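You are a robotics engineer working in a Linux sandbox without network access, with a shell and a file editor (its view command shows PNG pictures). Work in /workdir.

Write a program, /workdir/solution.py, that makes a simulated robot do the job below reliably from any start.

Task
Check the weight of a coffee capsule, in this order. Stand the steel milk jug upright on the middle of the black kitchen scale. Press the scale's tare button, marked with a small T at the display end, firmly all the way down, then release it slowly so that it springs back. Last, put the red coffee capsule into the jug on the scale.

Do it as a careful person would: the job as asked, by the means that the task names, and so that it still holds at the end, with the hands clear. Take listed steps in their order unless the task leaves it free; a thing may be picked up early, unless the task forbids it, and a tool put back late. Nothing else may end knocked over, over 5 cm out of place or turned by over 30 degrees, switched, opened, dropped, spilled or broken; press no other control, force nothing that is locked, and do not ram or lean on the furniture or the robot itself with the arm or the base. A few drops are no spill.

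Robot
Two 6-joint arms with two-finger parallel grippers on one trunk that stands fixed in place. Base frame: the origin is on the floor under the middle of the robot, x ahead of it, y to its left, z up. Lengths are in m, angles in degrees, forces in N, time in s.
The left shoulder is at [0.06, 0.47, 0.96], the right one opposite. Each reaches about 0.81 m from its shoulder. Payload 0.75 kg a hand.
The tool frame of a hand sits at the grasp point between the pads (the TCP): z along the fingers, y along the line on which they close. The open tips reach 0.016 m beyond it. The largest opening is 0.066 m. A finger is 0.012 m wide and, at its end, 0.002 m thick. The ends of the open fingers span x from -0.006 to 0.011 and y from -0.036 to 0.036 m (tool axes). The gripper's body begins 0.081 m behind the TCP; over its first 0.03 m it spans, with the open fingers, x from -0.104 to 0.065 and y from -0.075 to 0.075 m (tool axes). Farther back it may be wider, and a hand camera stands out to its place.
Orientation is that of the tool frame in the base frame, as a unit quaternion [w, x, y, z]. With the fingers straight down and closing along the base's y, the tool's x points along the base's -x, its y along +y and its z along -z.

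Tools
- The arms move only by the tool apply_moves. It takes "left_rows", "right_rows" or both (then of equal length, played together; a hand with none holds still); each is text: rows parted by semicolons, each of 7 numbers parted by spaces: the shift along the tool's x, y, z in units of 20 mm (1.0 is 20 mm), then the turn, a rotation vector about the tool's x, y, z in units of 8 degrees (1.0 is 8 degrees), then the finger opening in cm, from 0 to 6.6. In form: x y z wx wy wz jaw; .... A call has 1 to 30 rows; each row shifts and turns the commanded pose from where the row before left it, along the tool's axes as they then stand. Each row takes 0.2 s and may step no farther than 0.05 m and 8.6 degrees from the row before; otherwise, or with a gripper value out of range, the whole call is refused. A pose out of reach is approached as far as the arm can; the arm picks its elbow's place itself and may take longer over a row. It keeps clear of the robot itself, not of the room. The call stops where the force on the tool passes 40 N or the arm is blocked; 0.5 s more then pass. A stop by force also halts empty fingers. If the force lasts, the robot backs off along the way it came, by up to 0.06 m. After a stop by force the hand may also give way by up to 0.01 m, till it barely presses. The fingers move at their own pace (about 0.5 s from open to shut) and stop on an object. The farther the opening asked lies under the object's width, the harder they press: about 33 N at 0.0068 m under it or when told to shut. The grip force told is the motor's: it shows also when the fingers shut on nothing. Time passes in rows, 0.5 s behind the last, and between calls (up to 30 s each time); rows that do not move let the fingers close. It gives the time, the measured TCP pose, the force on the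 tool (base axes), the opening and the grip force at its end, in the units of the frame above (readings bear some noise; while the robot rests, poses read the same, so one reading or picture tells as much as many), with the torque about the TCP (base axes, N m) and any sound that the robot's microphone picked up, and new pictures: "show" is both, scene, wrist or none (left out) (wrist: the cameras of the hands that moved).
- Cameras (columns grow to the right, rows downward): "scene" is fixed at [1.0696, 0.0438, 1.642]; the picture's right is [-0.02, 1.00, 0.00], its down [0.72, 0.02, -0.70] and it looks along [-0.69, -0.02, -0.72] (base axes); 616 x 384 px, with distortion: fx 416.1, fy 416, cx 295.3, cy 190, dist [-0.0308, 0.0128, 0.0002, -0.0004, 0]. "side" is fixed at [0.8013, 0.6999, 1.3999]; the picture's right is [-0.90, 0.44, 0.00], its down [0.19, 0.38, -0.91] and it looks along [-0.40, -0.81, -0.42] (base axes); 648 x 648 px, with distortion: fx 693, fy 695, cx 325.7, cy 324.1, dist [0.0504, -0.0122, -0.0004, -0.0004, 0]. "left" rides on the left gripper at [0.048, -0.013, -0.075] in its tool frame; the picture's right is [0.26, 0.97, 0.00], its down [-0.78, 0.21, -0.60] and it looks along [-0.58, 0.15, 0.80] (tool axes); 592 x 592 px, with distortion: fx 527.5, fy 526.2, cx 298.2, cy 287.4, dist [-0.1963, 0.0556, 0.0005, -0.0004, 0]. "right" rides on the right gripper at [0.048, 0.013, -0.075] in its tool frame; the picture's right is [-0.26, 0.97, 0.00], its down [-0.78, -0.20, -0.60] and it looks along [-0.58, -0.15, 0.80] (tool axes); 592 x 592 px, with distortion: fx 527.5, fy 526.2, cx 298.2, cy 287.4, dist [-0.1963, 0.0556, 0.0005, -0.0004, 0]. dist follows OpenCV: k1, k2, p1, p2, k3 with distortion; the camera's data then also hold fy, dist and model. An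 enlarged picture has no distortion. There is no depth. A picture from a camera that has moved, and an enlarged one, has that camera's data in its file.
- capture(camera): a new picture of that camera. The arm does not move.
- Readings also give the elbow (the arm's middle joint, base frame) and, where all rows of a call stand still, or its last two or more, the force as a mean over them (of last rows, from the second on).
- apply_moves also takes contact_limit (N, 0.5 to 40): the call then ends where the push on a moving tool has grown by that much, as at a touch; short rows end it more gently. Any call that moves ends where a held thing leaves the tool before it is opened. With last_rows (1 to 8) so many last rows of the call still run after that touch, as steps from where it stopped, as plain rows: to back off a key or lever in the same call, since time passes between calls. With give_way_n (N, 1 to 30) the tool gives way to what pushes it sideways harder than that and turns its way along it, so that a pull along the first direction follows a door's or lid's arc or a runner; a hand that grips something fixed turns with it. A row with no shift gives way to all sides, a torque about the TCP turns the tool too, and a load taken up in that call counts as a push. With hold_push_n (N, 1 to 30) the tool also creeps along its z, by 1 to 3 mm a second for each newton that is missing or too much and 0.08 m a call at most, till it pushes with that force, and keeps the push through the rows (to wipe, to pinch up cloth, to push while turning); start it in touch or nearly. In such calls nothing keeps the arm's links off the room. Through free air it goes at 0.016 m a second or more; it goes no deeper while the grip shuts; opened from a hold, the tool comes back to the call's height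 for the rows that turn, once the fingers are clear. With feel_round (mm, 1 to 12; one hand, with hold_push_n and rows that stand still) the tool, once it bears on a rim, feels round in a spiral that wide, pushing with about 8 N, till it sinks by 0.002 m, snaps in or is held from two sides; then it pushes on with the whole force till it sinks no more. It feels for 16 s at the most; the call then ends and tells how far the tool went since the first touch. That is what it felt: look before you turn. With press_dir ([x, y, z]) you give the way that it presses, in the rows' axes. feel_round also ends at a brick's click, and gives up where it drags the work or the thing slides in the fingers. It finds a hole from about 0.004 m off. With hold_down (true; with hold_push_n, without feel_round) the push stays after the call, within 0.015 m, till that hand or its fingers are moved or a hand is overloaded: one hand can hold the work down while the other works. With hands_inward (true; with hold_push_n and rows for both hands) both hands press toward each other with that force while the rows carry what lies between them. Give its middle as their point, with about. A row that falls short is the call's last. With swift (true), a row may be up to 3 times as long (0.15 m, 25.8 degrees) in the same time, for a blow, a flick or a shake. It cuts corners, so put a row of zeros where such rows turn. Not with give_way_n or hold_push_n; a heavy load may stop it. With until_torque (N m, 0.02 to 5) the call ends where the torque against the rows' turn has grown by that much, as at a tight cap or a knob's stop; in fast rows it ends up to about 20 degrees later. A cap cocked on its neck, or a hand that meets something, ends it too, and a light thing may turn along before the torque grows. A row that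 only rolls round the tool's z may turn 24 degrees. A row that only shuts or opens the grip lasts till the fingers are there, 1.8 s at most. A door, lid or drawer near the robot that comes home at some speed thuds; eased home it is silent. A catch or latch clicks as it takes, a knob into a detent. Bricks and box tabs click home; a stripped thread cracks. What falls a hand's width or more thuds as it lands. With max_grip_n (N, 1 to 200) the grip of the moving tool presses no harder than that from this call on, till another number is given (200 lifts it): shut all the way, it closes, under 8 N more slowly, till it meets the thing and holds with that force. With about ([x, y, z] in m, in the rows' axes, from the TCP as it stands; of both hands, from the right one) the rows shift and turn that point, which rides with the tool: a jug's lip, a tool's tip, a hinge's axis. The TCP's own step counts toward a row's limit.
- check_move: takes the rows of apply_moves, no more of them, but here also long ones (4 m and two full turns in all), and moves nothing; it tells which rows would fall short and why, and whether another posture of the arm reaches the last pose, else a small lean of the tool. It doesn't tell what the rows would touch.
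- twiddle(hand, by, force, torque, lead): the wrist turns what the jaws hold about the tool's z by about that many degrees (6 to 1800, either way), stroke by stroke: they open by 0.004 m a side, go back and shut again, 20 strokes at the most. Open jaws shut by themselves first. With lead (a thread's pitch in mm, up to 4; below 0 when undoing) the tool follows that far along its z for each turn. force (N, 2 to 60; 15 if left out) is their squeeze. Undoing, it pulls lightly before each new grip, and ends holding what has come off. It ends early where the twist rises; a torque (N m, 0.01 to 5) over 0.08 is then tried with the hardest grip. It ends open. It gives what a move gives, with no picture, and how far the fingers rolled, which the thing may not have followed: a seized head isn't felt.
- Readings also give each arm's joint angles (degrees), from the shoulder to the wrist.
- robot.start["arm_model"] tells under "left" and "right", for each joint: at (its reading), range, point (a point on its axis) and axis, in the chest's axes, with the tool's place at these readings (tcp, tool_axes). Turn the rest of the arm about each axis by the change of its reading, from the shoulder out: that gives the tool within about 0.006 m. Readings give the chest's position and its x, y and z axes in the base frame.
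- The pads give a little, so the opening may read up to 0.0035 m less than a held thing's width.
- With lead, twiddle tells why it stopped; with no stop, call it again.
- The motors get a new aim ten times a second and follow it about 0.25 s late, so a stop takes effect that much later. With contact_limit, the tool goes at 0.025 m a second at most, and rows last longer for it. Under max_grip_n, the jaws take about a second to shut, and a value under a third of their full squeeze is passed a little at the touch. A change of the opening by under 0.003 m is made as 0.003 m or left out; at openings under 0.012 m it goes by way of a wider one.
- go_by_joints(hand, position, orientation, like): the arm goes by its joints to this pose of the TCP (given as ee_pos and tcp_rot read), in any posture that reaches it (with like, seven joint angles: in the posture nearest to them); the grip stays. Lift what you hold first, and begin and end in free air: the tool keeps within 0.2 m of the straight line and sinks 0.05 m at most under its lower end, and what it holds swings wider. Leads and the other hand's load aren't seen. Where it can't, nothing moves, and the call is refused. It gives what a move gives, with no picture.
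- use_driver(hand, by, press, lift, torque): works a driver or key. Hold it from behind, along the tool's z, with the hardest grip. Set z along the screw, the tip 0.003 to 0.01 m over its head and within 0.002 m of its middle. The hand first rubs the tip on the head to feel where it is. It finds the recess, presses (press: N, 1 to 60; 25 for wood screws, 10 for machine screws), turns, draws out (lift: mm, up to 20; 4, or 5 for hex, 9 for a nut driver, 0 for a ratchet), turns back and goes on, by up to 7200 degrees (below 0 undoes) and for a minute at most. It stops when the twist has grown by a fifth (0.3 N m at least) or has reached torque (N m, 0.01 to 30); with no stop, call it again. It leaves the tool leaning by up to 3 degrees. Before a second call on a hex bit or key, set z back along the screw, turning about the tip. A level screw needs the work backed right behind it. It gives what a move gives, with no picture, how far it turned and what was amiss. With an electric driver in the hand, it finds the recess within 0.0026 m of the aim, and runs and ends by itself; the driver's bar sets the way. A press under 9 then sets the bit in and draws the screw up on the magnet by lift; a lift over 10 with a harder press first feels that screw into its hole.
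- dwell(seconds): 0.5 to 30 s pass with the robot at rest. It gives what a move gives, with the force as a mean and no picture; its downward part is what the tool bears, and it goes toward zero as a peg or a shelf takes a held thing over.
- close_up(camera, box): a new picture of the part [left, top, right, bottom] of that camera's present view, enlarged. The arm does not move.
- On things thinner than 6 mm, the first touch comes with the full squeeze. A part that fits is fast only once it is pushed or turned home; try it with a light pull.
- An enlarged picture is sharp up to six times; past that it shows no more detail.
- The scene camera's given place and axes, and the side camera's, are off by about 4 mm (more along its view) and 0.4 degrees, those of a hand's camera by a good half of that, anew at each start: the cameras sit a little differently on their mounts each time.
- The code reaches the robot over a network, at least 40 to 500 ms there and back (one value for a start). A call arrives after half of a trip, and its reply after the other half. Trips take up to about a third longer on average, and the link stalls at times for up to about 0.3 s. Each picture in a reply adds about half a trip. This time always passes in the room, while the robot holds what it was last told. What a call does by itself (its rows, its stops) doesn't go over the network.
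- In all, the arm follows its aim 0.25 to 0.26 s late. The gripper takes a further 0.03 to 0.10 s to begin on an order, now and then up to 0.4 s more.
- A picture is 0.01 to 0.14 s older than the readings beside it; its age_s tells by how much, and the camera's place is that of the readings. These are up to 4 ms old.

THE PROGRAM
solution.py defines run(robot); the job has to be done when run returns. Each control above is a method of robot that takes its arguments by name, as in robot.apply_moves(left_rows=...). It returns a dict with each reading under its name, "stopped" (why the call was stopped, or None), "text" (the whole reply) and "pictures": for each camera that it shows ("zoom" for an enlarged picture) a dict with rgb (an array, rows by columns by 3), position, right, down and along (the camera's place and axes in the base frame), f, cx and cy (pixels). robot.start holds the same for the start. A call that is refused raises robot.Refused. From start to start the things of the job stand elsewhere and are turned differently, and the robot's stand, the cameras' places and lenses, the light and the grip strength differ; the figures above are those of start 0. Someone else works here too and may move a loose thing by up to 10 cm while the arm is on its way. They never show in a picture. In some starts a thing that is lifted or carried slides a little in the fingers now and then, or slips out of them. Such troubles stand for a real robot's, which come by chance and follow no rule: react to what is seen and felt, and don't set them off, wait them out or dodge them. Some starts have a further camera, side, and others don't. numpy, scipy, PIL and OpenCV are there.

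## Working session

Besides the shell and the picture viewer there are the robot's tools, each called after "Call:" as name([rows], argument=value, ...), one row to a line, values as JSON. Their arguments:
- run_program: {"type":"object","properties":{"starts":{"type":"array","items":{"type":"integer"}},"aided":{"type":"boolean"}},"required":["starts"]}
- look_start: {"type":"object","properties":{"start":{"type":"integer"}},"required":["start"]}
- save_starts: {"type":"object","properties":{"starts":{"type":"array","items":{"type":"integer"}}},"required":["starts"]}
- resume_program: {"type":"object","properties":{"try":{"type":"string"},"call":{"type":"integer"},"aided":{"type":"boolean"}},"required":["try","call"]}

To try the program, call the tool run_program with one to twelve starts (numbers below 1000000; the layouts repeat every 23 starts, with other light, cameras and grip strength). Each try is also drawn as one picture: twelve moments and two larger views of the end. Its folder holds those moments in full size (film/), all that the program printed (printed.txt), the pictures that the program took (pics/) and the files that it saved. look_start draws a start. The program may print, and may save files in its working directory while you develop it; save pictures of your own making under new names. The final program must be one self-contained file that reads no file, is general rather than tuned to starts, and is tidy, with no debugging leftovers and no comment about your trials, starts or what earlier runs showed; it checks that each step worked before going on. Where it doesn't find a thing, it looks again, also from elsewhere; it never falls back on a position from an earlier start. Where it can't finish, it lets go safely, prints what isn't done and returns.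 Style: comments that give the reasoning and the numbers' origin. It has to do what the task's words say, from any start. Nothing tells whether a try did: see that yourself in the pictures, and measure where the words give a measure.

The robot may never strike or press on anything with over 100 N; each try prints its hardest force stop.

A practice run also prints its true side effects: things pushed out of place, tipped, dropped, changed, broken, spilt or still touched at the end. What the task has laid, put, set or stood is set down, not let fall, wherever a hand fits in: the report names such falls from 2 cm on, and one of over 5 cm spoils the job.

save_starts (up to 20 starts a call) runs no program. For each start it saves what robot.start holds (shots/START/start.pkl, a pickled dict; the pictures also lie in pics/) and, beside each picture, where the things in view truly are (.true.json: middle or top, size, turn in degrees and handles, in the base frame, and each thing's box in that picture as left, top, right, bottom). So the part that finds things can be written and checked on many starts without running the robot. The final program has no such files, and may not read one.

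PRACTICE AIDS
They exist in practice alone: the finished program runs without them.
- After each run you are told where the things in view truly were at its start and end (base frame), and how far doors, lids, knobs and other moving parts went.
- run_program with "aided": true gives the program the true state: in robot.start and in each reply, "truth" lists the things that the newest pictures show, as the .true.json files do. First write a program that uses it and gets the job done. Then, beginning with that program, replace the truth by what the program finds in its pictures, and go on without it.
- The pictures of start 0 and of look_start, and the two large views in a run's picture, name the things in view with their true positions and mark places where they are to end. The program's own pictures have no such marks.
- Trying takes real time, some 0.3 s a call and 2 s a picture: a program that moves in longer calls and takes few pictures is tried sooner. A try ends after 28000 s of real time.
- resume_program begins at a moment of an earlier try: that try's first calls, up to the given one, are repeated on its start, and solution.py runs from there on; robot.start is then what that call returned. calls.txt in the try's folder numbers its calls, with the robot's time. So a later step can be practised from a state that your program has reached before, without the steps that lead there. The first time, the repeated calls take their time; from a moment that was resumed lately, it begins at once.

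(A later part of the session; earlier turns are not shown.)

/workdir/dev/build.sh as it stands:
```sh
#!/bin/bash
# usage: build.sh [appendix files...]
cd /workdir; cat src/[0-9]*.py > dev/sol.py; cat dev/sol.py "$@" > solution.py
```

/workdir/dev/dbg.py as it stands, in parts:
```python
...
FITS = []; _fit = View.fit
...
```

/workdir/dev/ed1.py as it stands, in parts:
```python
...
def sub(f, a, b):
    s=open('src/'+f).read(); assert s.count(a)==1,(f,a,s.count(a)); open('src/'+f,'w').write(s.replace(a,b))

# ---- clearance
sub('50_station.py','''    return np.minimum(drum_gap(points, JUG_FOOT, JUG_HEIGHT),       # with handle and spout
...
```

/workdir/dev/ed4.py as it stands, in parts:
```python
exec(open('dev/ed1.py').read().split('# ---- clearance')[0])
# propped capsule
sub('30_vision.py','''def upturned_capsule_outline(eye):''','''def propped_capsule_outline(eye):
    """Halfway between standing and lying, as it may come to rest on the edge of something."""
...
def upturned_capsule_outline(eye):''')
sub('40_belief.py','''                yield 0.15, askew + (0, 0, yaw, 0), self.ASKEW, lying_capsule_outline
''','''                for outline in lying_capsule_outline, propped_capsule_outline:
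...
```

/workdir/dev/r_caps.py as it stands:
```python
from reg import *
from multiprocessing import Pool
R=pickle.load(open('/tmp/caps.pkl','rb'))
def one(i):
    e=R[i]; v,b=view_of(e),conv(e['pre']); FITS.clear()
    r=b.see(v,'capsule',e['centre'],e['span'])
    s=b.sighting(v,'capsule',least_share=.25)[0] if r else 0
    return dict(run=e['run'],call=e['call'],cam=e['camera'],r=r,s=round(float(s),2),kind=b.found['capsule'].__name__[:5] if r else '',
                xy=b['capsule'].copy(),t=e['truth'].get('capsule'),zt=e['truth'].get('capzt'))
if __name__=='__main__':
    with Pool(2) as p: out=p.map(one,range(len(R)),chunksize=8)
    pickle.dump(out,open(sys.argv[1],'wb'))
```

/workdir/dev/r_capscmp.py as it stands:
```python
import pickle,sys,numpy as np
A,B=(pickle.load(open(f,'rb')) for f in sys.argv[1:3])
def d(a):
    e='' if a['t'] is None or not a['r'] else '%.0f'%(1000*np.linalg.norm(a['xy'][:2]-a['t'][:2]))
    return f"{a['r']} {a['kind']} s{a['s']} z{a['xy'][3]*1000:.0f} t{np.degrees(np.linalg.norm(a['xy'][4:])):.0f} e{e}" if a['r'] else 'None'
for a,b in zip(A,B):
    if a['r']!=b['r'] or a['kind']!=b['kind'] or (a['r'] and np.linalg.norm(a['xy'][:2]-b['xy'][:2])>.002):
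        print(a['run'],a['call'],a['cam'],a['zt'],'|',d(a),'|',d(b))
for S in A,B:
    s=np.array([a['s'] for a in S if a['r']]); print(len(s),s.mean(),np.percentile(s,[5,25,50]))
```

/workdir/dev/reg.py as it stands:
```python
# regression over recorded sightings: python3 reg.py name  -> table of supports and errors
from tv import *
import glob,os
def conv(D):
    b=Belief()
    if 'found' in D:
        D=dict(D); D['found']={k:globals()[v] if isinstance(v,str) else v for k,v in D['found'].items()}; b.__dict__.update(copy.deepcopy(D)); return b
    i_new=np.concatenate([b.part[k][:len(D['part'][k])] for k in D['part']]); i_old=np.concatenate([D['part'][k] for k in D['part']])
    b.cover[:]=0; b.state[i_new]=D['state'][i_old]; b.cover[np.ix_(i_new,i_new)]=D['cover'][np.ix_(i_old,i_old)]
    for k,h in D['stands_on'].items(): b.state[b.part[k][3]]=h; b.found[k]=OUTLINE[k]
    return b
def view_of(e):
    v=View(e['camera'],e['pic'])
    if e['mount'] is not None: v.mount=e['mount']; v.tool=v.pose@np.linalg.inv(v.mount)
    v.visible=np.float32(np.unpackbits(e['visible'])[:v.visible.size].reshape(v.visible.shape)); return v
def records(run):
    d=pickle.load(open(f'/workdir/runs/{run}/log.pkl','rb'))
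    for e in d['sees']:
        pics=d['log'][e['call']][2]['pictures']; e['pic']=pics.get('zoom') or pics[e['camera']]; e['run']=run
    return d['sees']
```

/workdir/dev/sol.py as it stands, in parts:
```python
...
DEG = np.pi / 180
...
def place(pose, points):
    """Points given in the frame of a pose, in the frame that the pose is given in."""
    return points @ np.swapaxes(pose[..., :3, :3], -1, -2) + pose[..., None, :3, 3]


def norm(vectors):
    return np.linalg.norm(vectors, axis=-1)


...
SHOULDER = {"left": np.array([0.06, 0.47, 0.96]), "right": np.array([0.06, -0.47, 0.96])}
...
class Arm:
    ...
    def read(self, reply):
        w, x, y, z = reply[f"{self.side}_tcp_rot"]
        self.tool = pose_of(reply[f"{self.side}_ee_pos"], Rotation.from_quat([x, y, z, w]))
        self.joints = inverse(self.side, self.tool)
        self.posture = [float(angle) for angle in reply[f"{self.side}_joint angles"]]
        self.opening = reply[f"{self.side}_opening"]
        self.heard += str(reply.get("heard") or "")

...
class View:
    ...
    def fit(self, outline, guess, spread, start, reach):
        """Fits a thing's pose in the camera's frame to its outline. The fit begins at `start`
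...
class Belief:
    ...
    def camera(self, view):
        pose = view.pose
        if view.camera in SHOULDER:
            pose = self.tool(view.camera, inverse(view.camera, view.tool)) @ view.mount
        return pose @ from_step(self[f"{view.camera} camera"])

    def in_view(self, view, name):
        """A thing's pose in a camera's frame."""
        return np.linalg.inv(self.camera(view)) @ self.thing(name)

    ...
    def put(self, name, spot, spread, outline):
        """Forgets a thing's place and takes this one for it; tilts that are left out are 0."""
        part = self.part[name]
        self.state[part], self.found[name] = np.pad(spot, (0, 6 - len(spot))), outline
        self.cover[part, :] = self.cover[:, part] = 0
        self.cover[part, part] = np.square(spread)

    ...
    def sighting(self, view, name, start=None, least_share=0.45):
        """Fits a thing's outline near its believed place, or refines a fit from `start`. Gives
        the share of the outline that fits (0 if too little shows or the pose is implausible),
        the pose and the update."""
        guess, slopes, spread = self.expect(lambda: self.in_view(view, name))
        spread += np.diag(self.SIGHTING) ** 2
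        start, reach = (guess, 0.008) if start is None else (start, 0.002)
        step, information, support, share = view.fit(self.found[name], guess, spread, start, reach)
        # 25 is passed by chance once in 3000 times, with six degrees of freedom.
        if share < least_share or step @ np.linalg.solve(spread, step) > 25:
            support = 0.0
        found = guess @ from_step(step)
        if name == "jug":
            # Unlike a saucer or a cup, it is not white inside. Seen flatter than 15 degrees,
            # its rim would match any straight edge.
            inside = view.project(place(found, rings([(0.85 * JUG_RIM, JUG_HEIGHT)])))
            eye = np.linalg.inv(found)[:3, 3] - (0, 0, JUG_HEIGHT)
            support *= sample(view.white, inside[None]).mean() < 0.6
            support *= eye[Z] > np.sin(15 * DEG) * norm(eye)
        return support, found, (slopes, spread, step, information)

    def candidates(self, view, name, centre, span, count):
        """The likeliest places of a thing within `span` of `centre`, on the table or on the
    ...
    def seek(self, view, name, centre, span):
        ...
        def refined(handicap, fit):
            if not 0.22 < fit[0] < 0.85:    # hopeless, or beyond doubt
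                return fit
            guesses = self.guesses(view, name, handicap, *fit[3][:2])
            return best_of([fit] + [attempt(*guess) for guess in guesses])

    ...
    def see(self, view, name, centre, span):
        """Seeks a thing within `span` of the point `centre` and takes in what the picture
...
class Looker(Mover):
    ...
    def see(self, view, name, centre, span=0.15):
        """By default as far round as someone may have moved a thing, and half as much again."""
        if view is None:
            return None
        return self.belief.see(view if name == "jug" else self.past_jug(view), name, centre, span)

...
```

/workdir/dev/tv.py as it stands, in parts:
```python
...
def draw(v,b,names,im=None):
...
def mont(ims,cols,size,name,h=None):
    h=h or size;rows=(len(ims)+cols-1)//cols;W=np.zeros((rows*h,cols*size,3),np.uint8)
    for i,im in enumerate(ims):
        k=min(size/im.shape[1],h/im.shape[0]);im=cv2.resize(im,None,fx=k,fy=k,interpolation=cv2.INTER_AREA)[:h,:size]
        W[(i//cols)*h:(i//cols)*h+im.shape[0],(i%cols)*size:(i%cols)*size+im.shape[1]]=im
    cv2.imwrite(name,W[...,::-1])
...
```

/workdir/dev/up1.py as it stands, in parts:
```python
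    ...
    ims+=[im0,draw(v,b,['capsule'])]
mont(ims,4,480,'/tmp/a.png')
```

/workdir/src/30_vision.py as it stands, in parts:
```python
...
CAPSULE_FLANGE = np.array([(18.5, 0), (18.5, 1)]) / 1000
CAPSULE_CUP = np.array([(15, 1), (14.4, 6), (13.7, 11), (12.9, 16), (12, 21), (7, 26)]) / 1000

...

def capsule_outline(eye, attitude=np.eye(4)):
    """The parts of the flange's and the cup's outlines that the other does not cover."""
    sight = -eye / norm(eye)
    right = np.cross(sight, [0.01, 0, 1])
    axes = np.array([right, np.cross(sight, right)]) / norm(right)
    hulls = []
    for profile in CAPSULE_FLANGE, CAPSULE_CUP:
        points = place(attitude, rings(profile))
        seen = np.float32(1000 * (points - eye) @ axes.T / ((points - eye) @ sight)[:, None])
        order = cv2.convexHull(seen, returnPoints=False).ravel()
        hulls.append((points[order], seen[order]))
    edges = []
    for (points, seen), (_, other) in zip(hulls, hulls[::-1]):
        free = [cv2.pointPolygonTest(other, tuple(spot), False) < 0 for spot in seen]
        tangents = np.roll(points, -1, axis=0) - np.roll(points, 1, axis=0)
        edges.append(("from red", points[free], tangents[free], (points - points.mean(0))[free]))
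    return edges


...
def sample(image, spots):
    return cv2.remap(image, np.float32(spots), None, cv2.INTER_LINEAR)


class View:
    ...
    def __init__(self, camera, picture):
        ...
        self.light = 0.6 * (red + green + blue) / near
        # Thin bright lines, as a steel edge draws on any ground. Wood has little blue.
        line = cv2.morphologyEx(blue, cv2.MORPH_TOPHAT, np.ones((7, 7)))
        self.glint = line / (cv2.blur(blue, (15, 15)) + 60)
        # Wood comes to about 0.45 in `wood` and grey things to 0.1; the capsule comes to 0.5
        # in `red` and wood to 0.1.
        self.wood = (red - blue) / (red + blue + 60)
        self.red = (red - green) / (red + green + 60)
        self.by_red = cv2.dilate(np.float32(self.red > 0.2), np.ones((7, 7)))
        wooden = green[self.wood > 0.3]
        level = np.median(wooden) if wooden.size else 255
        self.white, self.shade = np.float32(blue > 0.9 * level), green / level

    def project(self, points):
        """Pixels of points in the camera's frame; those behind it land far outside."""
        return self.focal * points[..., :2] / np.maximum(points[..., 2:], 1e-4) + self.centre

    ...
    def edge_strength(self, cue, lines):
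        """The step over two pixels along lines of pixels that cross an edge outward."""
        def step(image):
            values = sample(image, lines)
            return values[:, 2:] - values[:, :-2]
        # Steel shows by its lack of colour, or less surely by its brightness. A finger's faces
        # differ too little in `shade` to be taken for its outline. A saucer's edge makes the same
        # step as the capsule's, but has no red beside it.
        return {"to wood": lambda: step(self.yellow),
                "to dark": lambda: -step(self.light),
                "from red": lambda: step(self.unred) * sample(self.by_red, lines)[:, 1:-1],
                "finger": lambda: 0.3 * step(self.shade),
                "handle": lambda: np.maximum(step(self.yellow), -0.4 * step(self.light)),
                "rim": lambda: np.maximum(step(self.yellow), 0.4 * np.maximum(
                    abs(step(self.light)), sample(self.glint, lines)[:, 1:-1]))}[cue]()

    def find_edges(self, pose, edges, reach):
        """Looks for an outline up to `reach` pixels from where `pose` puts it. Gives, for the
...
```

```bash
cd /workdir; cat > dev/r_capsee.py <<'E'
from reg import *
R=pickle.load(open('/tmp/caps.pkl','rb')); ims=[]
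for a in sys.argv[1:]:
    run,c=a.split(':')
    e=[e for e in R if e['run']==run and e['call']==int(c)][0]
    v,b=view_of(e),conv(e['pre']); FITS.clear(); r=b.see(v,'capsule',e['centre'],e['span']); print(a,r,FITS[:5],max(FITS),len(FITS))
    b2=conv(e['post']); p=v.project(b2.in_view(v,'capsule')[None,:3,3])[0].astype(int); k=int(v.focal*.045/b2.in_view(v,'capsule')[2,3])
    im=draw(v,b,['capsule']) if r else np.uint8(v.rgb*(0.5+0.5*v.visible[...,None]))
    im=np.pad(im,((k,k),(k,k),(0,0)))[p[1]:p[1]+2*k,p[0]:p[0]+2*k]; im=cv2.resize(im,(380,380)); cv2.putText(im,f'{a[4:]} {r}',(5,20),0,.6,(0,255,255),2); ims.append(im)
mont(ims,4,380,'/tmp/a.png')
E
export OMP_NUM_THREADS=1 PYTHONPATH=$PYTHONPATH:dev; timeout 300 python3 dev/r_capsee.py 022_start48:165 024_start101:98 024_start101:104 024_start101:108 026_start125:81 026_start125:96 039_start278:104 040_start272:99 040_start272:116 028_start148:52 030_start220:61 032_start238:55
```

```text
022_start48:165 None [(0.21, 1.0), (0.0, 0.0), (0.0, 0.0)] (0.21, 1.0) 3
024_start101:98 moved [(0.62, 0.51), (0.64, 0.48), (0.62, 0.51), (0.22, 0.45), (0.0, 0.0)] (0.72, 0.54) 28
024_start101:104 None [(0.0, 0.0), (0.19, 1.0), (0.0, 0.0)] (0.19, 1.0) 3
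024_start101:108 None [(0.52, 1.0), (0.17, 1.0)] (0.52, 1.0) 2
026_start125:81 None [(0.19, 1.0), (0.0, 0.0), (0.0, 0.0)] (0.19, 1.0) 3
026_start125:96 None [(0.23, 1.0), (0.0, 0.0), (0.25, 1.0), (0.0, 0.0), (0.2, 1.0)] (0.25, 1.0) 30
039_start278:104 None [(0.27, 1.0), (0.23, 1.0), (0.0, 0.0), (0.25, 1.0), (0.27, 1.0)] (0.36, 0.83) 29
040_start272:99 None [(0.23, 1.0), (0.19, 1.0), (0.0, 0.0), (0.0, 0.0), (0.0, 0.0)] (0.23, 1.0) 5
040_start272:116 moved [(0.27, 1.0), (0.25, 1.0), (0.0, 0.0), (0.15, 1.0), (0.0, 0.0)] (0.64, 1.0) 32
028_start148:52 moved [(0.62, 1.0), (0.69, 1.0), (0.13, 1.0), (0.13, 1.0), (0.94, 1.0)] (0.94, 1.0) 31
030_start220:61 moved [(0.0, 0.0), (0.79, 1.0), (0.12, 1.0), (0.0, 0.0), (0.94, 1.0)] (0.94, 1.0) 31
032_start238:55 there [(0.65, 1.0), (0.67, 1.0), (0.17, 0.91), (0.11, 1.0), (0.0, 0.0)] (0.67, 1.0) 29
```

View /tmp/a.png

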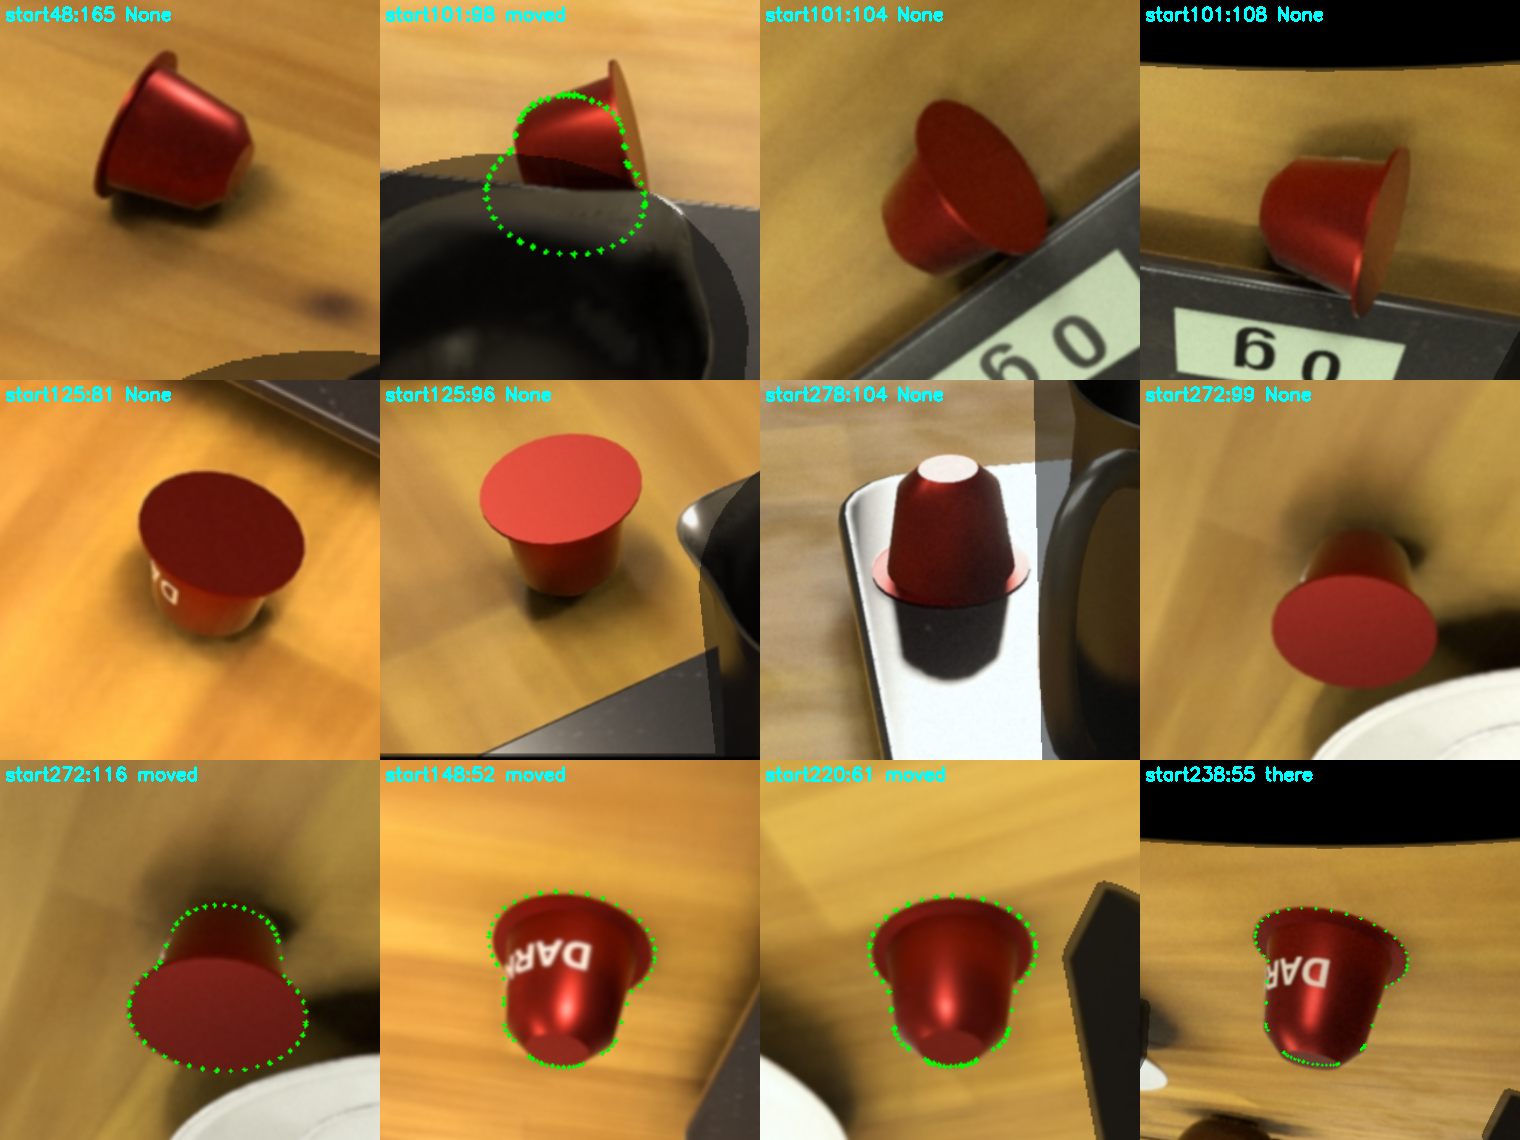

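```bash
cd /workdir; cat > /tmp/e.py <<'E'
exec(open('dev/ed1.py').read().split('# ---- clearance')[0])
sub('40_belief.py','''            if not 0.22 < fit[0] < 0.85:    # hopeless, or beyond doubt
''','''            # Hopeless or beyond doubt? A red patch is never hopeless: the capsule may have fallen.
            if not 0.22 * (name != "capsule") < fit[0] < 0.85:
''')
E
python3 /tmp/e.py; dev/build.sh dev/dbg.py; export OMP_NUM_THREADS=1 PYTHONPATH=$PYTHONPATH:dev; timeout 280 python3 dev/r_caps.py /tmp/c2.pkl; python3 dev/r_capscmp.py /tmp/c1.pkl /tmp/c2.pkl
sed -i 's/start, reach = (guess, 0.008) if start is None/start, reach = (guess, 0.012 if name == "capsule" else 0.008) if start is None/' dev/sol.py; timeout 280 python3 dev/r_caps.py /tmp/c3.pkl; python3 dev/r_capscmp.py /tmp/c2.pkl /tmp/c3.pkl; grep -A12 '"coffee capsule"' shots/0/pics/000_scene.true.json | tr -d ' \n' | cut -c1-400
```

```text
022_start48 165 scene (0.914, 107) | None | moved lying s0.63 z0 t0 e4
024_start101 104 left (0.914, 107) | None | moved lying s0.77 z4 t1 e5
026_start125 81 scene (0.913, 180) | None | moved uptur s0.65 z0 t0 e5
031_start225 55 left (0.913, 0) | None | moved propp s0.77 z6 t10 e15
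037_start238 82 scene (0.914, 107) | None | moved lying s0.63 z0 t0 e8
040_start272 99 left (0.913, 180) | None | moved uptur s0.59 z0 t0 e8
040_start272 128 left (0.913, 180) | None | moved uptur s0.73 z0 t0 e8
393 0.8521882951653943 [0.67 0.76 0.88]
400 0.8492000000000001 [0.66 0.75 0.87]
024_start101 98 scene (0.914, 107) | moved capsu s0.64 z18 t0 e17 | moved lying s0.61 z8 t6 e6
024_start111 98 scene (0.914, 107) | moved lying s0.65 z0 t0 e6 | None
026_start125 96 side (0.913, 180) | None | moved uptur s0.73 z0 t0 e3
030_start225 93 left (0.913, 0) | None | there capsu s0.52 z0 t0 e1
030_start225 112 left (0.913, 0) | None | there capsu s0.54 z0 t0 e1
031_start225 55 left (0.913, 0) | moved propp s0.77 z6 t10 e15 | moved capsu s0.91 z0 t0 e2
032_start237 110 scene (0.923, 58) | moved propp s0.7 z10 t1 e1 | None
037_start238 56 left (0.913, 0) | there capsu s0.63 z0 t0 e6 | moved capsu s0.81 z3 t1 e3
037_start247 109 scene (0.931, 0) | moved lying s0.93 z18 t0 e3 | moved capsu s0.81 z18 t0 e3
037_start250 76 side (0.931, 0) | moved capsu s0.68 z18 t0 e7 | moved capsu s0.71 z18 t0 e3
037_start250 77 side (0.931, 0) | moved capsu s0.66 z18 t0 e6 | moved capsu s0.68 z18 t0 e3
037_start250 82 side (0.931, 0) | moved capsu s0.76 z18 t0 e4 | moved capsu s0.7 z18 t0 e7
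039_start278 100 scene (0.931, 0) | None | moved capsu s0.56 z18 t0 e2
040_start272 116 left (0.913, 180) | moved uptur s0.62 z0 t0 e8 | None
040_start273 137 side (0.913, 0) | moved capsu s0.98 z9 t1 e6 | moved capsu s0.92 z10 t1 e8
400 0.8492000000000001 [0.66 0.75 0.87]
401 0.8493266832917705 [0.67 0.75 0.87]
{"time_s":0.0,"things":[{"name":"milkpitcher","centre":[0.426,-0.132,0.945],"size":[0.113,0.078,0.091],"yaw":-67.0,"tilt":0,"foot_top_z":[0.9,0.991],"handles":[[0.445,-0.177,0.955]],"box":[198,167,250,217]},{"name":"kitchenscalepan","top":[0.673,0.18,0.918],"size":[0.146,0.14],"yaw":-90.0},{"name":"kitchenscaletarebutton","centre":[0.569,0.125,0.919],"handles":[[0.569,0.125,0.921]],"moves":"slides
```

```bash
cd /workdir; python3 -c "
import json
for t in json.load(open('shots/0/pics/000_scene.true.json'))['things']:
    if 'capsule' in t['name']: print(t)"
dev/build.sh dev/dbg.py; cat > dev/r_capres.py <<'E'
# mean residual along the capsule's outline, by height, over close hand views
from reg import *
R=pickle.load(open('/tmp/caps.pkl','rb')); rows=[]
for e in R:
    if e['ok']!='there' or e['camera'] not in SHOULDER or e['post']['found']['capsule']!='capsule_outline' or e['run']<'029': continue
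    v,b=view_of(e),conv(e['pre']); s,found,_=b.sighting(v,'capsule',least_share=.25)
    if s<.6: continue
    eye=np.linalg.inv(found)[:3,3]; mm=v.focal*.001/norm(found[:3,3])
    pts,n,px,_=v.find_edges(found,capsule_outline(eye),5)
    miss=((px-v.project(place(found,pts)))*n).sum(1)/mm
    near=(pts[:,:2]@eye[:2])/norm(eye[:2])/norm(pts[:,:2])
    rows+=list(zip(pts[:,2]*1000,near,miss,[np.degrees(np.arcsin(eye[2]/norm(eye)))]*len(miss)))
rows=np.array(rows)
for lo,hi in (20,45),(45,60),(60,90):
  print('elev',lo,hi)
  for z in np.unique(rows[:,0].round()):
    for a,c in (-1.1,-.6),(-.6,.6),(.6,1.1):
        m=rows[(rows[:,0].round()==z)&(rows[:,1]>a)&(rows[:,1]<=c)&(rows[:,3]>lo)&(rows[:,3]<=hi),2]
        if len(m)>25: print('  ',z,'far side near'.split()[[-1.1,-.6,.6].index(a)],len(m),np.round(np.percentile(m,[25,50,75]),2))
E
export OMP_NUM_THREADS=1 PYTHONPATH=$PYTHONPATH:dev; timeout 280 python3 dev/r_capres.py
```

```text
{'name': 'coffee capsule', 'centre': [0.556, -0.076, 0.913], 'size': [0.037, 0.037, 0.026], 'yaw': 91.0, 'tilt': 0, 'foot_top_z': [0.9, 0.926], 'box': [236, 244, 253, 262]}
elev 20 45
   0.0 side 373 [-0.09  0.02  0.09]
   0.0 near 545 [0.04 0.08 0.14]
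   1.0 side 467 [-0.26 -0.07  0.03]
   11.0 side 102 [-0.45 -0.23 -0.12]
   16.0 side 108 [-0.27 -0.09 -0.02]
   21.0 side 362 [-0.11  0.08  0.26]
   26.0 far 519 [0.26 0.81 1.06]
   26.0 side 175 [0.22 0.67 0.9 ]
elev 45 60
   0.0 side 270 [-0.01  0.05  0.1 ]
   0.0 near 466 [0.02 0.08 0.15]
   1.0 side 456 [-0.    0.06  0.14]
   16.0 side 91 [-0.06  0.03  0.12]
   21.0 far 409 [-0.29  0.06  0.36]
   21.0 side 312 [0.17 0.29 0.36]
   26.0 far 89 [0.81 0.86 0.92]
elev 60 90
   0.0 side 148 [-0.    0.06  0.12]
   0.0 near 291 [-0.01  0.03  0.09]
   1.0 far 39 [0.02 0.12 0.26]
   1.0 side 309 [0.02 0.09 0.16]
   21.0 far 298 [-0.37 -0.07  0.31]
   21.0 side 140 [0.22 0.31 0.44]
```

```bash
cd /workdir; cat > /tmp/e.py <<'E'
exec(open('dev/ed1.py').read().split('# ---- clearance')[0])
sub('30_vision.py','(12, 21), (7, 26)]','(12.2, 21), (7.6, 26.6)]')
E
python3 /tmp/e.py; dev/build.sh dev/dbg.py; export OMP_NUM_THREADS=1 PYTHONPATH=$PYTHONPATH:dev; timeout 280 python3 dev/r_caps.py /tmp/c4.pkl; python3 dev/r_capscmp.py /tmp/c2.pkl /tmp/c4.pkl; python3 - <<'E'
import pickle,numpy as np
B=pickle.load(open('/tmp/c4.pkl','rb'))
print('non-upright truths')
for a in B:
    if a['zt'] and a['zt'][1]>20 and a['zt'][0]<.926 and a['call']>12: print(a['run'],a['call'],a['cam'],a['zt'],a['r'],a['kind'],a['s'], np.round(a['xy'][3]*1000))
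E
```

```text
022_start48 103 right (0.913, 0) | moved capsu s0.9 z0 t0 e1 | there capsu s1.0 z1 t1 e6
022_start48 142 scene (0.913, 0) | moved capsu s0.98 z10 t1 e16 | moved capsu s1.0 z0 t0 e4
022_start59 71 scene (0.913, 0) | moved capsu s1.0 z10 t1 e12 | moved capsu s1.0 z0 t0 e4
023_start71 79 right (0.913, 0) | moved capsu s0.87 z5 t1 e4 | there capsu s0.98 z1 t1 e5
024_start101 98 scene (0.914, 107) | moved capsu s0.64 z18 t0 e17 | moved capsu s0.68 z0 t0 e3
024_start106 52 right (0.913, 0) | moved capsu s0.88 z0 t0 e4 | moved capsu s1.0 z0 t0 e1
024_start106 54 right (0.913, 0) | moved capsu s0.98 z0 t0 e5 | moved capsu s1.0 z0 t0 e2
026_start125 87 left (0.913, 180) | moved uptur s0.71 z0 t0 e4 | None
028_start146 84 left (0.913, 0) | moved capsu s0.78 z4 t0 e6 | there capsu s0.98 z0 t0 e6
028_start146 92 left (0.913, 0) | there capsu s0.73 z3 t0 e5 | moved capsu s0.98 z0 t0 e6
028_start148 52 left (0.913, 0) | moved capsu s0.85 z5 t0 e11 | there capsu s0.96 z0 t0 e3
030_start220 61 left (0.913, 0) | moved capsu s0.88 z6 t0 e11 | moved capsu s1.0 z0 t0 e5
030_start225 93 left (0.913, 0) | None | there capsu s0.56 z0 t0 e1
030_start225 112 left (0.913, 0) | None | there capsu s0.56 z0 t0 e1
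030_start225 202 left (0.913, 0) | moved capsu s0.57 z0 t0 e1 | there capsu s0.6 z0 t0 e1
031_start219 72 left (0.913, 0) | moved capsu s0.81 z7 t0 e12 | moved capsu s1.0 z0 t0 e3
031_start219 74 left (0.913, 0) | there capsu s0.79 z5 t1 e8 | there capsu s0.98 z3 t1 e6
031_start225 55 left (0.913, 0) | moved propp s0.77 z6 t10 e15 | None
032_start236 73 scene (0.931, 0) | moved capsu s0.97 z18 t0 e3 | moved capsu s1.0 z8 t2 e10
032_start237 88 scene (0.913, 0) | moved capsu s0.81 z11 t1 e14 | moved capsu s0.82 z0 t0 e2
032_start237 110 scene (0.923, 58) | moved propp s0.7 z10 t1 e1 | moved propp s0.75 z8 t3 e2
032_start237 111 scene (0.923, 58) | moved propp s0.7 z10 t1 e1 | moved propp s0.75 z8 t3 e2
032_start237 112 scene (0.923, 58) | None | moved propp s0.75 z8 t2 e2
032_start237 114 side (0.923, 58) | moved propp s0.78 z9 t2 e5 | moved propp s0.81 z9 t2 e3
032_start237 115 side (0.923, 58) | moved propp s0.78 z9 t2 e5 | moved propp s0.79 z9 t2 e3
032_start237 116 side (0.923, 58) | moved propp s0.76 z9 t2 e5 | moved propp s0.77 z10 t2 e3
032_start237 127 left (0.923, 58) | moved propp s0.89 z10 t1 e0 | there lying s0.67 z0 t0 e15
032_start240 64 left (0.913, 0) | moved capsu s0.79 z4 t0 e10 | there capsu s1.0 z0 t0 e4
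036_start237 8 scene (0.923, 58) | moved propp s0.7 z10 t1 e12 | moved propp s0.77 z8 t3 e14
037_start238 82 scene (0.914, 107) | moved lying s0.63 z0 t0 e8 | None
037_start238 89 left (0.914, 107) | moved lying s0.94 z0 t0 e11 | moved lying s0.96 z0 t0 e14
037_start238 96 right (0.914, 107) | moved lying s0.96 z0 t0 e13 | moved lying s0.98 z0 t0 e13
037_start238 64 left (0.913, 0) | there capsu s0.77 z3 t1 e2 | moved capsu s0.98 z0 t0 e6
037_start247 109 scene (0.931, 0) | moved lying s0.93 z18 t0 e3 | moved capsu s0.85 z18 t0 e3
037_start250 76 side (0.931, 0) | moved capsu s0.68 z18 t0 e7 | moved capsu s0.78 z18 t0 e2
037_start250 82 side (0.931, 0) | moved capsu s0.76 z18 t0 e4 | None
037_start250 83 side (0.931, 0) | moved capsu s0.71 z18 t0 e6 | moved capsu s0.84 z18 t0 e5
038_start256 131 left (0.913, 0) | moved capsu s0.75 z0 t0 e7 | there capsu s0.98 z0 t0 e1
039_start218 60 left (0.913, 0) | moved capsu s0.77 z3 t0 e10 | there capsu s1.0 z0 t0 e4
039_start218 68 left (0.913, 0) | there capsu s0.69 z3 t0 e9 | moved capsu s1.0 z0 t0 e4
039_start261 54 left (0.913, 0) | moved capsu s0.85 z4 t0 e7 | there capsu s0.96 z0 t0 e10
039_start278 100 scene (0.931, 0) | None | moved capsu s0.72 z18 t0 e2
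039_start278 101 scene (0.931, 0) | None | moved capsu s0.72 z18 t0 e2
039_start278 102 scene (0.931, 0) | None | moved capsu s0.73 z18 t0 e2
039_start278 131 scene (0.931, 0) | None | moved capsu s0.68 z18 t0 e2
039_start278 132 scene (0.931, 0) | None | moved capsu s0.7 z18 t0 e2
039_start278 133 scene (0.931, 0) | None | moved capsu s0.66 z18 t0 e2
040_start273 115 side (0.913, 0) | moved capsu s0.98 z11 t0 e11 | moved capsu s1.0 z0 t0 e10
040_start273 126 side (0.913, 0) | moved capsu s0.94 z11 t1 e10 | moved capsu s1.0 z0 t0 e11
040_start273 137 side (0.913, 0) | moved capsu s0.98 z9 t1 e6 | moved capsu s1.0 z0 t0 e11
040_start273 148 side (0.913, 0) | moved capsu s0.92 z11 t1 e9 | moved capsu s0.96 z0 t0 e11
040_start273 159 side (0.913, 0) | moved capsu s0.91 z10 t1 e7 | moved capsu s0.98 z0 t0 e10
040_start275 104 left (0.914, 107) | moved lying s0.79 z0 t0 e6 | moved lying s0.88 z0 t0 e6
400 0.8492000000000001 [0.66 0.75 0.87]
405 0.932074074074074 [0.73 0.91 0.98]
non-upright truths
022_start48 165 scene (0.914, 107) moved lying 0.77 0.0
022_start48 171 left (0.914, 107) there lying 0.98 0.0
022_start48 173 left (0.914, 107) there lying 0.98 0.0
024_start101 98 scene (0.914, 107) moved capsu 0.68 0.0
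024_start101 104 left (0.914, 107) moved lying 0.76 0.0
024_start101 106 left (0.914, 107) there lying 0.74 3.0
024_start101 108 left (0.914, 107) None  0.0 4.0
024_start111 98 scene (0.914, 107) moved lying 0.92 0.0
024_start111 104 left (0.914, 107) there lying 0.69 0.0
024_start111 106 left (0.914, 107) there lying 1.0 0.0
026_start125 81 scene (0.913, 180) moved uptur 0.67 0.0
026_start125 87 left (0.913, 180) None  0.0 0.0
026_start125 89 left (0.913, 180) moved uptur 0.83 0.0
026_start125 96 side (0.913, 180) None  0.0 0.0
026_start125 102 left (0.913, 180) there uptur 0.88 0.0
026_start125 104 left (0.913, 180) there uptur 0.92 0.0
032_start237 110 scene (0.923, 58) moved propp 0.75 8.0
032_start237 111 scene (0.923, 58) moved propp 0.75 8.0
032_start237 112 scene (0.923, 58) moved propp 0.75 8.0
032_start237 114 side (0.923, 58) moved propp 0.81 9.0
032_start237 115 side (0.923, 58) moved propp 0.79 9.0
032_start237 116 side (0.923, 58) moved propp 0.77 10.0
032_start237 118 left (0.923, 58) moved propp 0.89 11.0
032_start237 125 left (0.923, 58) moved propp 0.93 10.0
032_start237 127 left (0.923, 58) there lying 0.67 0.0
032_start240 80 left (0.913, 180) moved uptur 0.92 0.0
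032_start240 93 left (0.913, 180) None  0.0 0.0
032_start240 95 left (0.913, 180) None  0.0 0.0
032_start240 97 left (0.913, 180) moved uptur 0.94 0.0
032_start240 110 left (0.913, 180) None  0.0 0.0
032_start240 112 left (0.913, 180) None  0.0 0.0
032_start240 114 left (0.913, 180) moved uptur 0.92 0.0
032_start240 127 left (0.913, 180) None  0.0 0.0
032_start240 129 left (0.913, 180) None  0.0 0.0
032_start240 131 left (0.913, 180) moved uptur 0.96 0.0
036_start237 33 left (0.923, 58) there propp 0.93 11.0
036_start237 35 left (0.923, 58) there propp 0.7 11.0
037_start238 82 scene (0.914, 107) None  0.0 2.0
037_start238 85 left (0.914, 107) None  0.0 2.0
037_start238 87 left (0.914, 107) None  0.0 2.0
037_start238 89 left (0.914, 107) moved lying 0.96 0.0
037_start238 91 left (0.914, 107) None  0.0 2.0
037_start238 93 left (0.914, 107) None  0.0 2.0
037_start238 96 right (0.914, 107) moved lying 0.98 0.0
037_start238 109 left (0.914, 107) None  0.0 0.0
037_start238 111 left (0.914, 107) None  0.0 0.0
037_start244 114 left (0.013, 180) None  0.0 0.0
037_start244 116 left (0.013, 180) None  0.0 0.0
037_start244 118 left (0.013, 180) None  0.0 0.0
037_start244 120 left (0.013, 180) None  0.0 0.0
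037_start244 122 left (0.013, 180) None  0.0 0.0
037_start244 126 right (0.013, 180) None  0.0 0.0
037_start244 128 right (0.013, 180) None  0.0 0.0
037_start244 130 right (0.013, 180) None  0.0 0.0
037_start244 132 right (0.013, 180) None  0.0 0.0
037_start244 134 right (0.013, 180) None  0.0 0.0
040_start272 93 scene (0.913, 180) moved capsu 0.97 10.0
040_start272 99 left (0.913, 180) moved uptur 0.73 0.0
040_start272 101 left (0.913, 180) moved uptur 0.78 0.0
040_start272 109 left (0.913, 180) moved uptur 0.76 0.0
040_start272 116 left (0.913, 180) moved uptur 0.76 0.0
040_start272 118 left (0.913, 180) moved uptur 0.79 0.0
040_start272 126 left (0.913, 180) None  0.0 0.0
040_start272 128 left (0.913, 180) moved uptur 0.72 0.0
040_start272 130 left (0.913, 180) moved uptur 0.79 0.0
040_start275 96 scene (0.914, 107) moved capsu 0.91 11.0
040_start275 102 left (0.914, 107) None  0.0 11.0
040_start275 104 left (0.914, 107) moved lying 0.88 0.0
040_start275 106 left (0.914, 107) there lying 0.94 0.0
040_start275 108 left (0.914, 107) there lying 1.0 0.0
```

```bash
cd /workdir; cat > /tmp/e.py <<'E'
exec(open('dev/ed1.py').read().split('# ---- clearance')[0])
sub('30_vision.py','''        self.by_red = cv2.dilate(np.float32(self.red > 0.2), np.ones((7, 7)))
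''','''        self.red_border = (cv2.dilate(np.float32(self.red > 0.2), np.ones((7, 7)))
                           - cv2.erode(np.float32(self.red > 0.33), np.ones((7, 7))))
''')
sub('30_vision.py','sample(self.by_red, lines)','sample(self.red_border, lines)')
sub('30_vision.py','''A saucer's edge makes the same
        # step as the capsule's, but has no red beside it.''','''A saucer's edge, or the
        # flange's against the cup, makes the same step as the capsule's, but not where red ends.''')
E
python3 /tmp/e.py; dev/build.sh dev/dbg.py; export OMP_NUM_THREADS=1 PYTHONPATH=$PYTHONPATH:dev; timeout 280 python3 dev/r_caps.py /tmp/c5.pkl; python3 dev/r_capscmp.py /tmp/c4.pkl /tmp/c5.pkl; timeout 200 python3 dev/r_capsee.py 026_start125:87 026_start125:96 031_start225:55 040_start275:102 024_start101:108 037_start238:82 037_start250:82 032_start237:127
```

```text
037_start250 82 side (0.931, 0) | None | moved capsu s0.78 z18 t0 e2
405 0.932074074074074 [0.73 0.91 0.98]
406 0.9322167487684729 [0.73 0.91 0.98]
026_start125:87 None [(0.2, 1.0), (0.1, 1.0), (0.0, 0.0), (0.14, 1.0), (0.0, 0.0)] (0.22, 1.0) 31
026_start125:96 None [(0.22, 1.0), (0.0, 0.0), (0.26, 1.0), (0.0, 0.0), (0.36, 1.0)] (0.36, 1.0) 30
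031_start225:55 None [(0.0, 0.0), (0.14, 0.78), (0.17, 0.78), (0.26, 0.77), (0.37, 0.87)] (0.56, 0.76) 29
040_start275:102 None [(0.16, 1.0), (0.34, 1.0), (0.16, 1.0), (0.12, 1.0), (0.0, 0.0)] (0.51, 1.0) 32
024_start101:108 None [(0.5, 1.0), (0.22, 1.0), (0.28, 1.0), (0.07, 1.0), (0.13, 1.0)] (0.58, 1.0) 29
037_start238:82 None [(0.15, 1.0), (0.17, 1.0), (0.28, 1.0), (0.19, 1.0), (0.27, 1.0)] (0.56, 1.0) 27
037_start250:82 moved [(0.83, 0.72), (0.0, 0.0), (0.0, 0.0), (0.74, 0.78), (0.15, 0.8)] (0.83, 0.72) 29
032_start237:127 there [(0.65, 1.0)] (0.65, 1.0) 1
```

View /tmp/a.png

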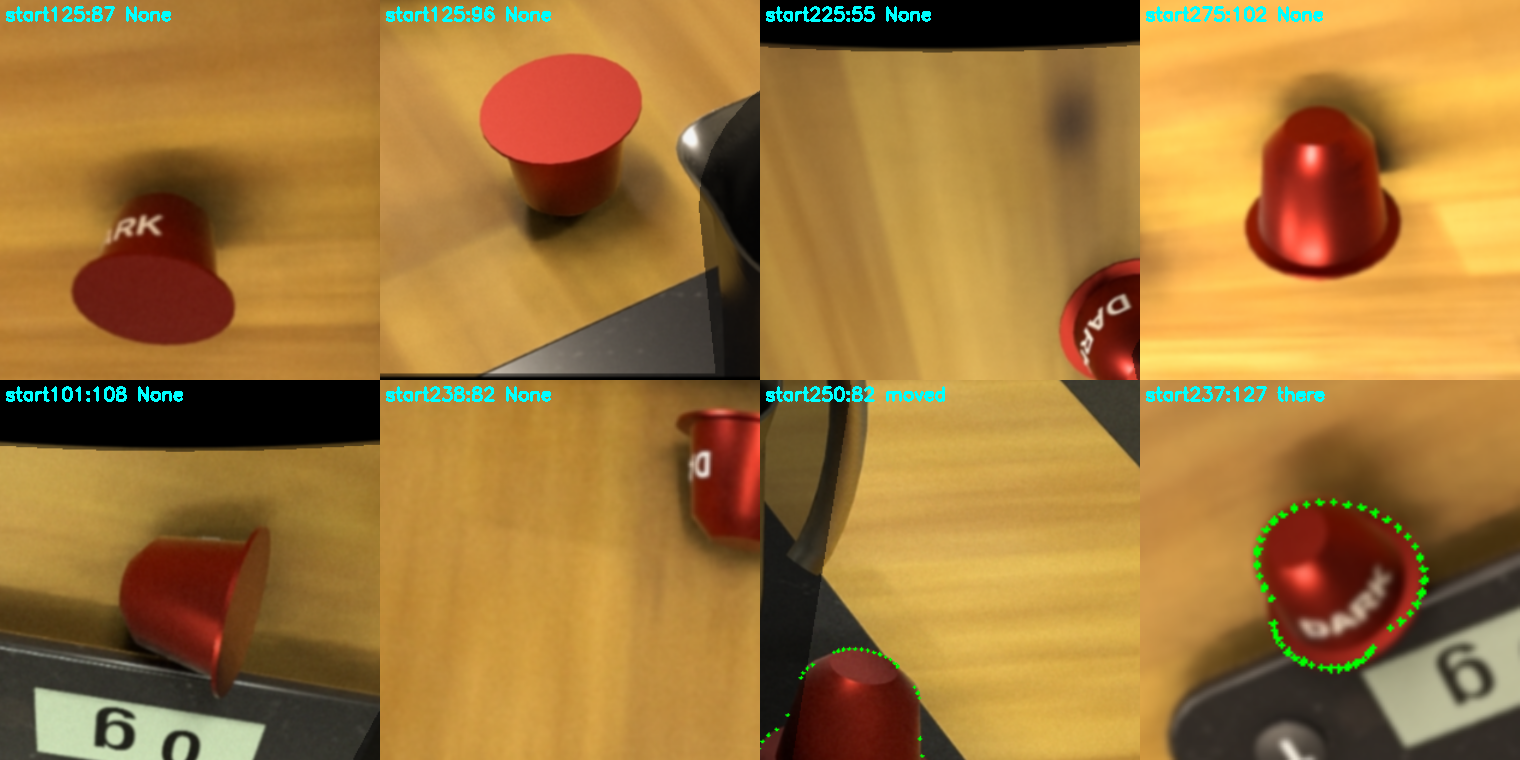

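```bash
cd /workdir; cat > dev/up2.py <<'E'
from reg import *
R=pickle.load(open('/tmp/caps.pkl','rb')); ims=[]
for a,outline in (('026_start125:87',upturned_capsule_outline),('026_start125:96',upturned_capsule_outline),('026_start125:81',upturned_capsule_outline),('040_start272:99',upturned_capsule_outline),('040_start275:102',lying_capsule_outline),('037_start238:82',lying_capsule_outline),('022_start48:165',lying_capsule_outline),('031_start225:55',capsule_outline)):
    run,c=a.split(':'); e=[e for e in R if e['run']==run and e['call']==int(c)][0]
    v,b=view_of(e),conv(e['pre']); spot=b.candidates(v,'capsule',e['centre'],e['span'],4)[0]
    eye=b.camera(v)[:3,3]-(*spot[:2],b.table+spot[3]); nearer=np.r_[eye[:2],0,0]/eye[2]
    print(a,'elev %.0f'%np.degrees(np.arcsin(eye[2]/norm(eye))),'spot',spot[:2]*1000,'true',e['truth']['capsule'][:2]*1000,'mm/px %.2f'%(1000*norm(eye)/v.focal))
    for yaw in (np.arange(0,360,22.5) if outline is lying_capsule_outline else [0]):
        row=[]
        for k in np.arange(-12,25,3)/1000:
            t=copy.deepcopy(b); t.put('capsule',spot+k*nearer+(0,0,yaw*DEG,0),b.FLAT,outline); row.append(t.sighting(v,'capsule')[0])
        if max(row)>.55: print('   ',yaw,np.array(row))
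E
export OMP_NUM_THREADS=1 PYTHONPATH=$PYTHONPATH:dev; timeout 280 python3 dev/up2.py
```

```text
026_start125:87 elev 35 spot [596.8   36.09] true [579.  39.] mm/px 0.39
    0 [0.   0.   0.14 0.18 0.18 0.14 0.88 0.88 0.9  0.92 0.92 0.92 0.9 ]
026_start125:96 elev 42 spot [572.  27.] true [579.  39.] mm/px 0.27
    0 [0.2  0.   0.2  0.8  0.78 0.78 0.78 0.76 0.76 0.74 0.72 0.74 0.72]
026_start125:81 elev 48 spot [575.  54.] true [579.  39.] mm/px 0.47
    0 [0.   0.15 0.1  0.17 0.17 0.71 0.69 0.69 0.69 0.69 0.69 0.71 0.71]
040_start272:99 elev 45 spot [613.68  84.97] true [608.  94.] mm/px 0.39
    0 [0.   0.   0.14 0.1  0.73 0.73 0.73 0.73 0.73 0.73 0.73 0.73 0.73]
040_start275:102 elev 33 spot [522.62 -84.48] true [507. -74.] mm/px 0.39
    135.0 [0.08 0.24 0.22 0.16 0.24 0.24 0.24 0.92 0.92 0.94 0.94 0.36 0.22]
    157.5 [0.   0.   0.1  0.08 0.1  0.14 0.94 0.94 0.92 0.94 0.94 0.94 0.94]
    180.0 [0.14 0.14 0.14 0.12 0.14 0.22 0.94 0.94 0.94 0.94 0.94 0.94 0.54]
037_start238:82 elev 58 spot [698.  66.] true [688.  60.] mm/px 0.47
    270.0 [0.52 0.54 0.54 0.54 0.56 0.56 0.54 0.56 0.56 0.56 0.56 0.56 0.56]
022_start48:165 elev 39 spot [ 455. -141.] true [ 453. -136.] mm/px 0.47
    90.0 [0.27 0.71 0.77 0.77 0.77 0.79 0.79 0.77 0.79 0.79 0.11 0.1  0.12]
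    112.5 [0.48 0.46 0.46 0.43 0.73 0.73 0.71 0.67 0.36 0.4  0.38 0.4  0.  ]
031_start225:55 elev 61 spot [423.12  24.05] true [433.  14.] mm/px 0.33
    0 [0.94 0.94 0.94 0.14 0.14 0.14 0.14 0.14 0.   0.   0.   0.   0.  ]
```

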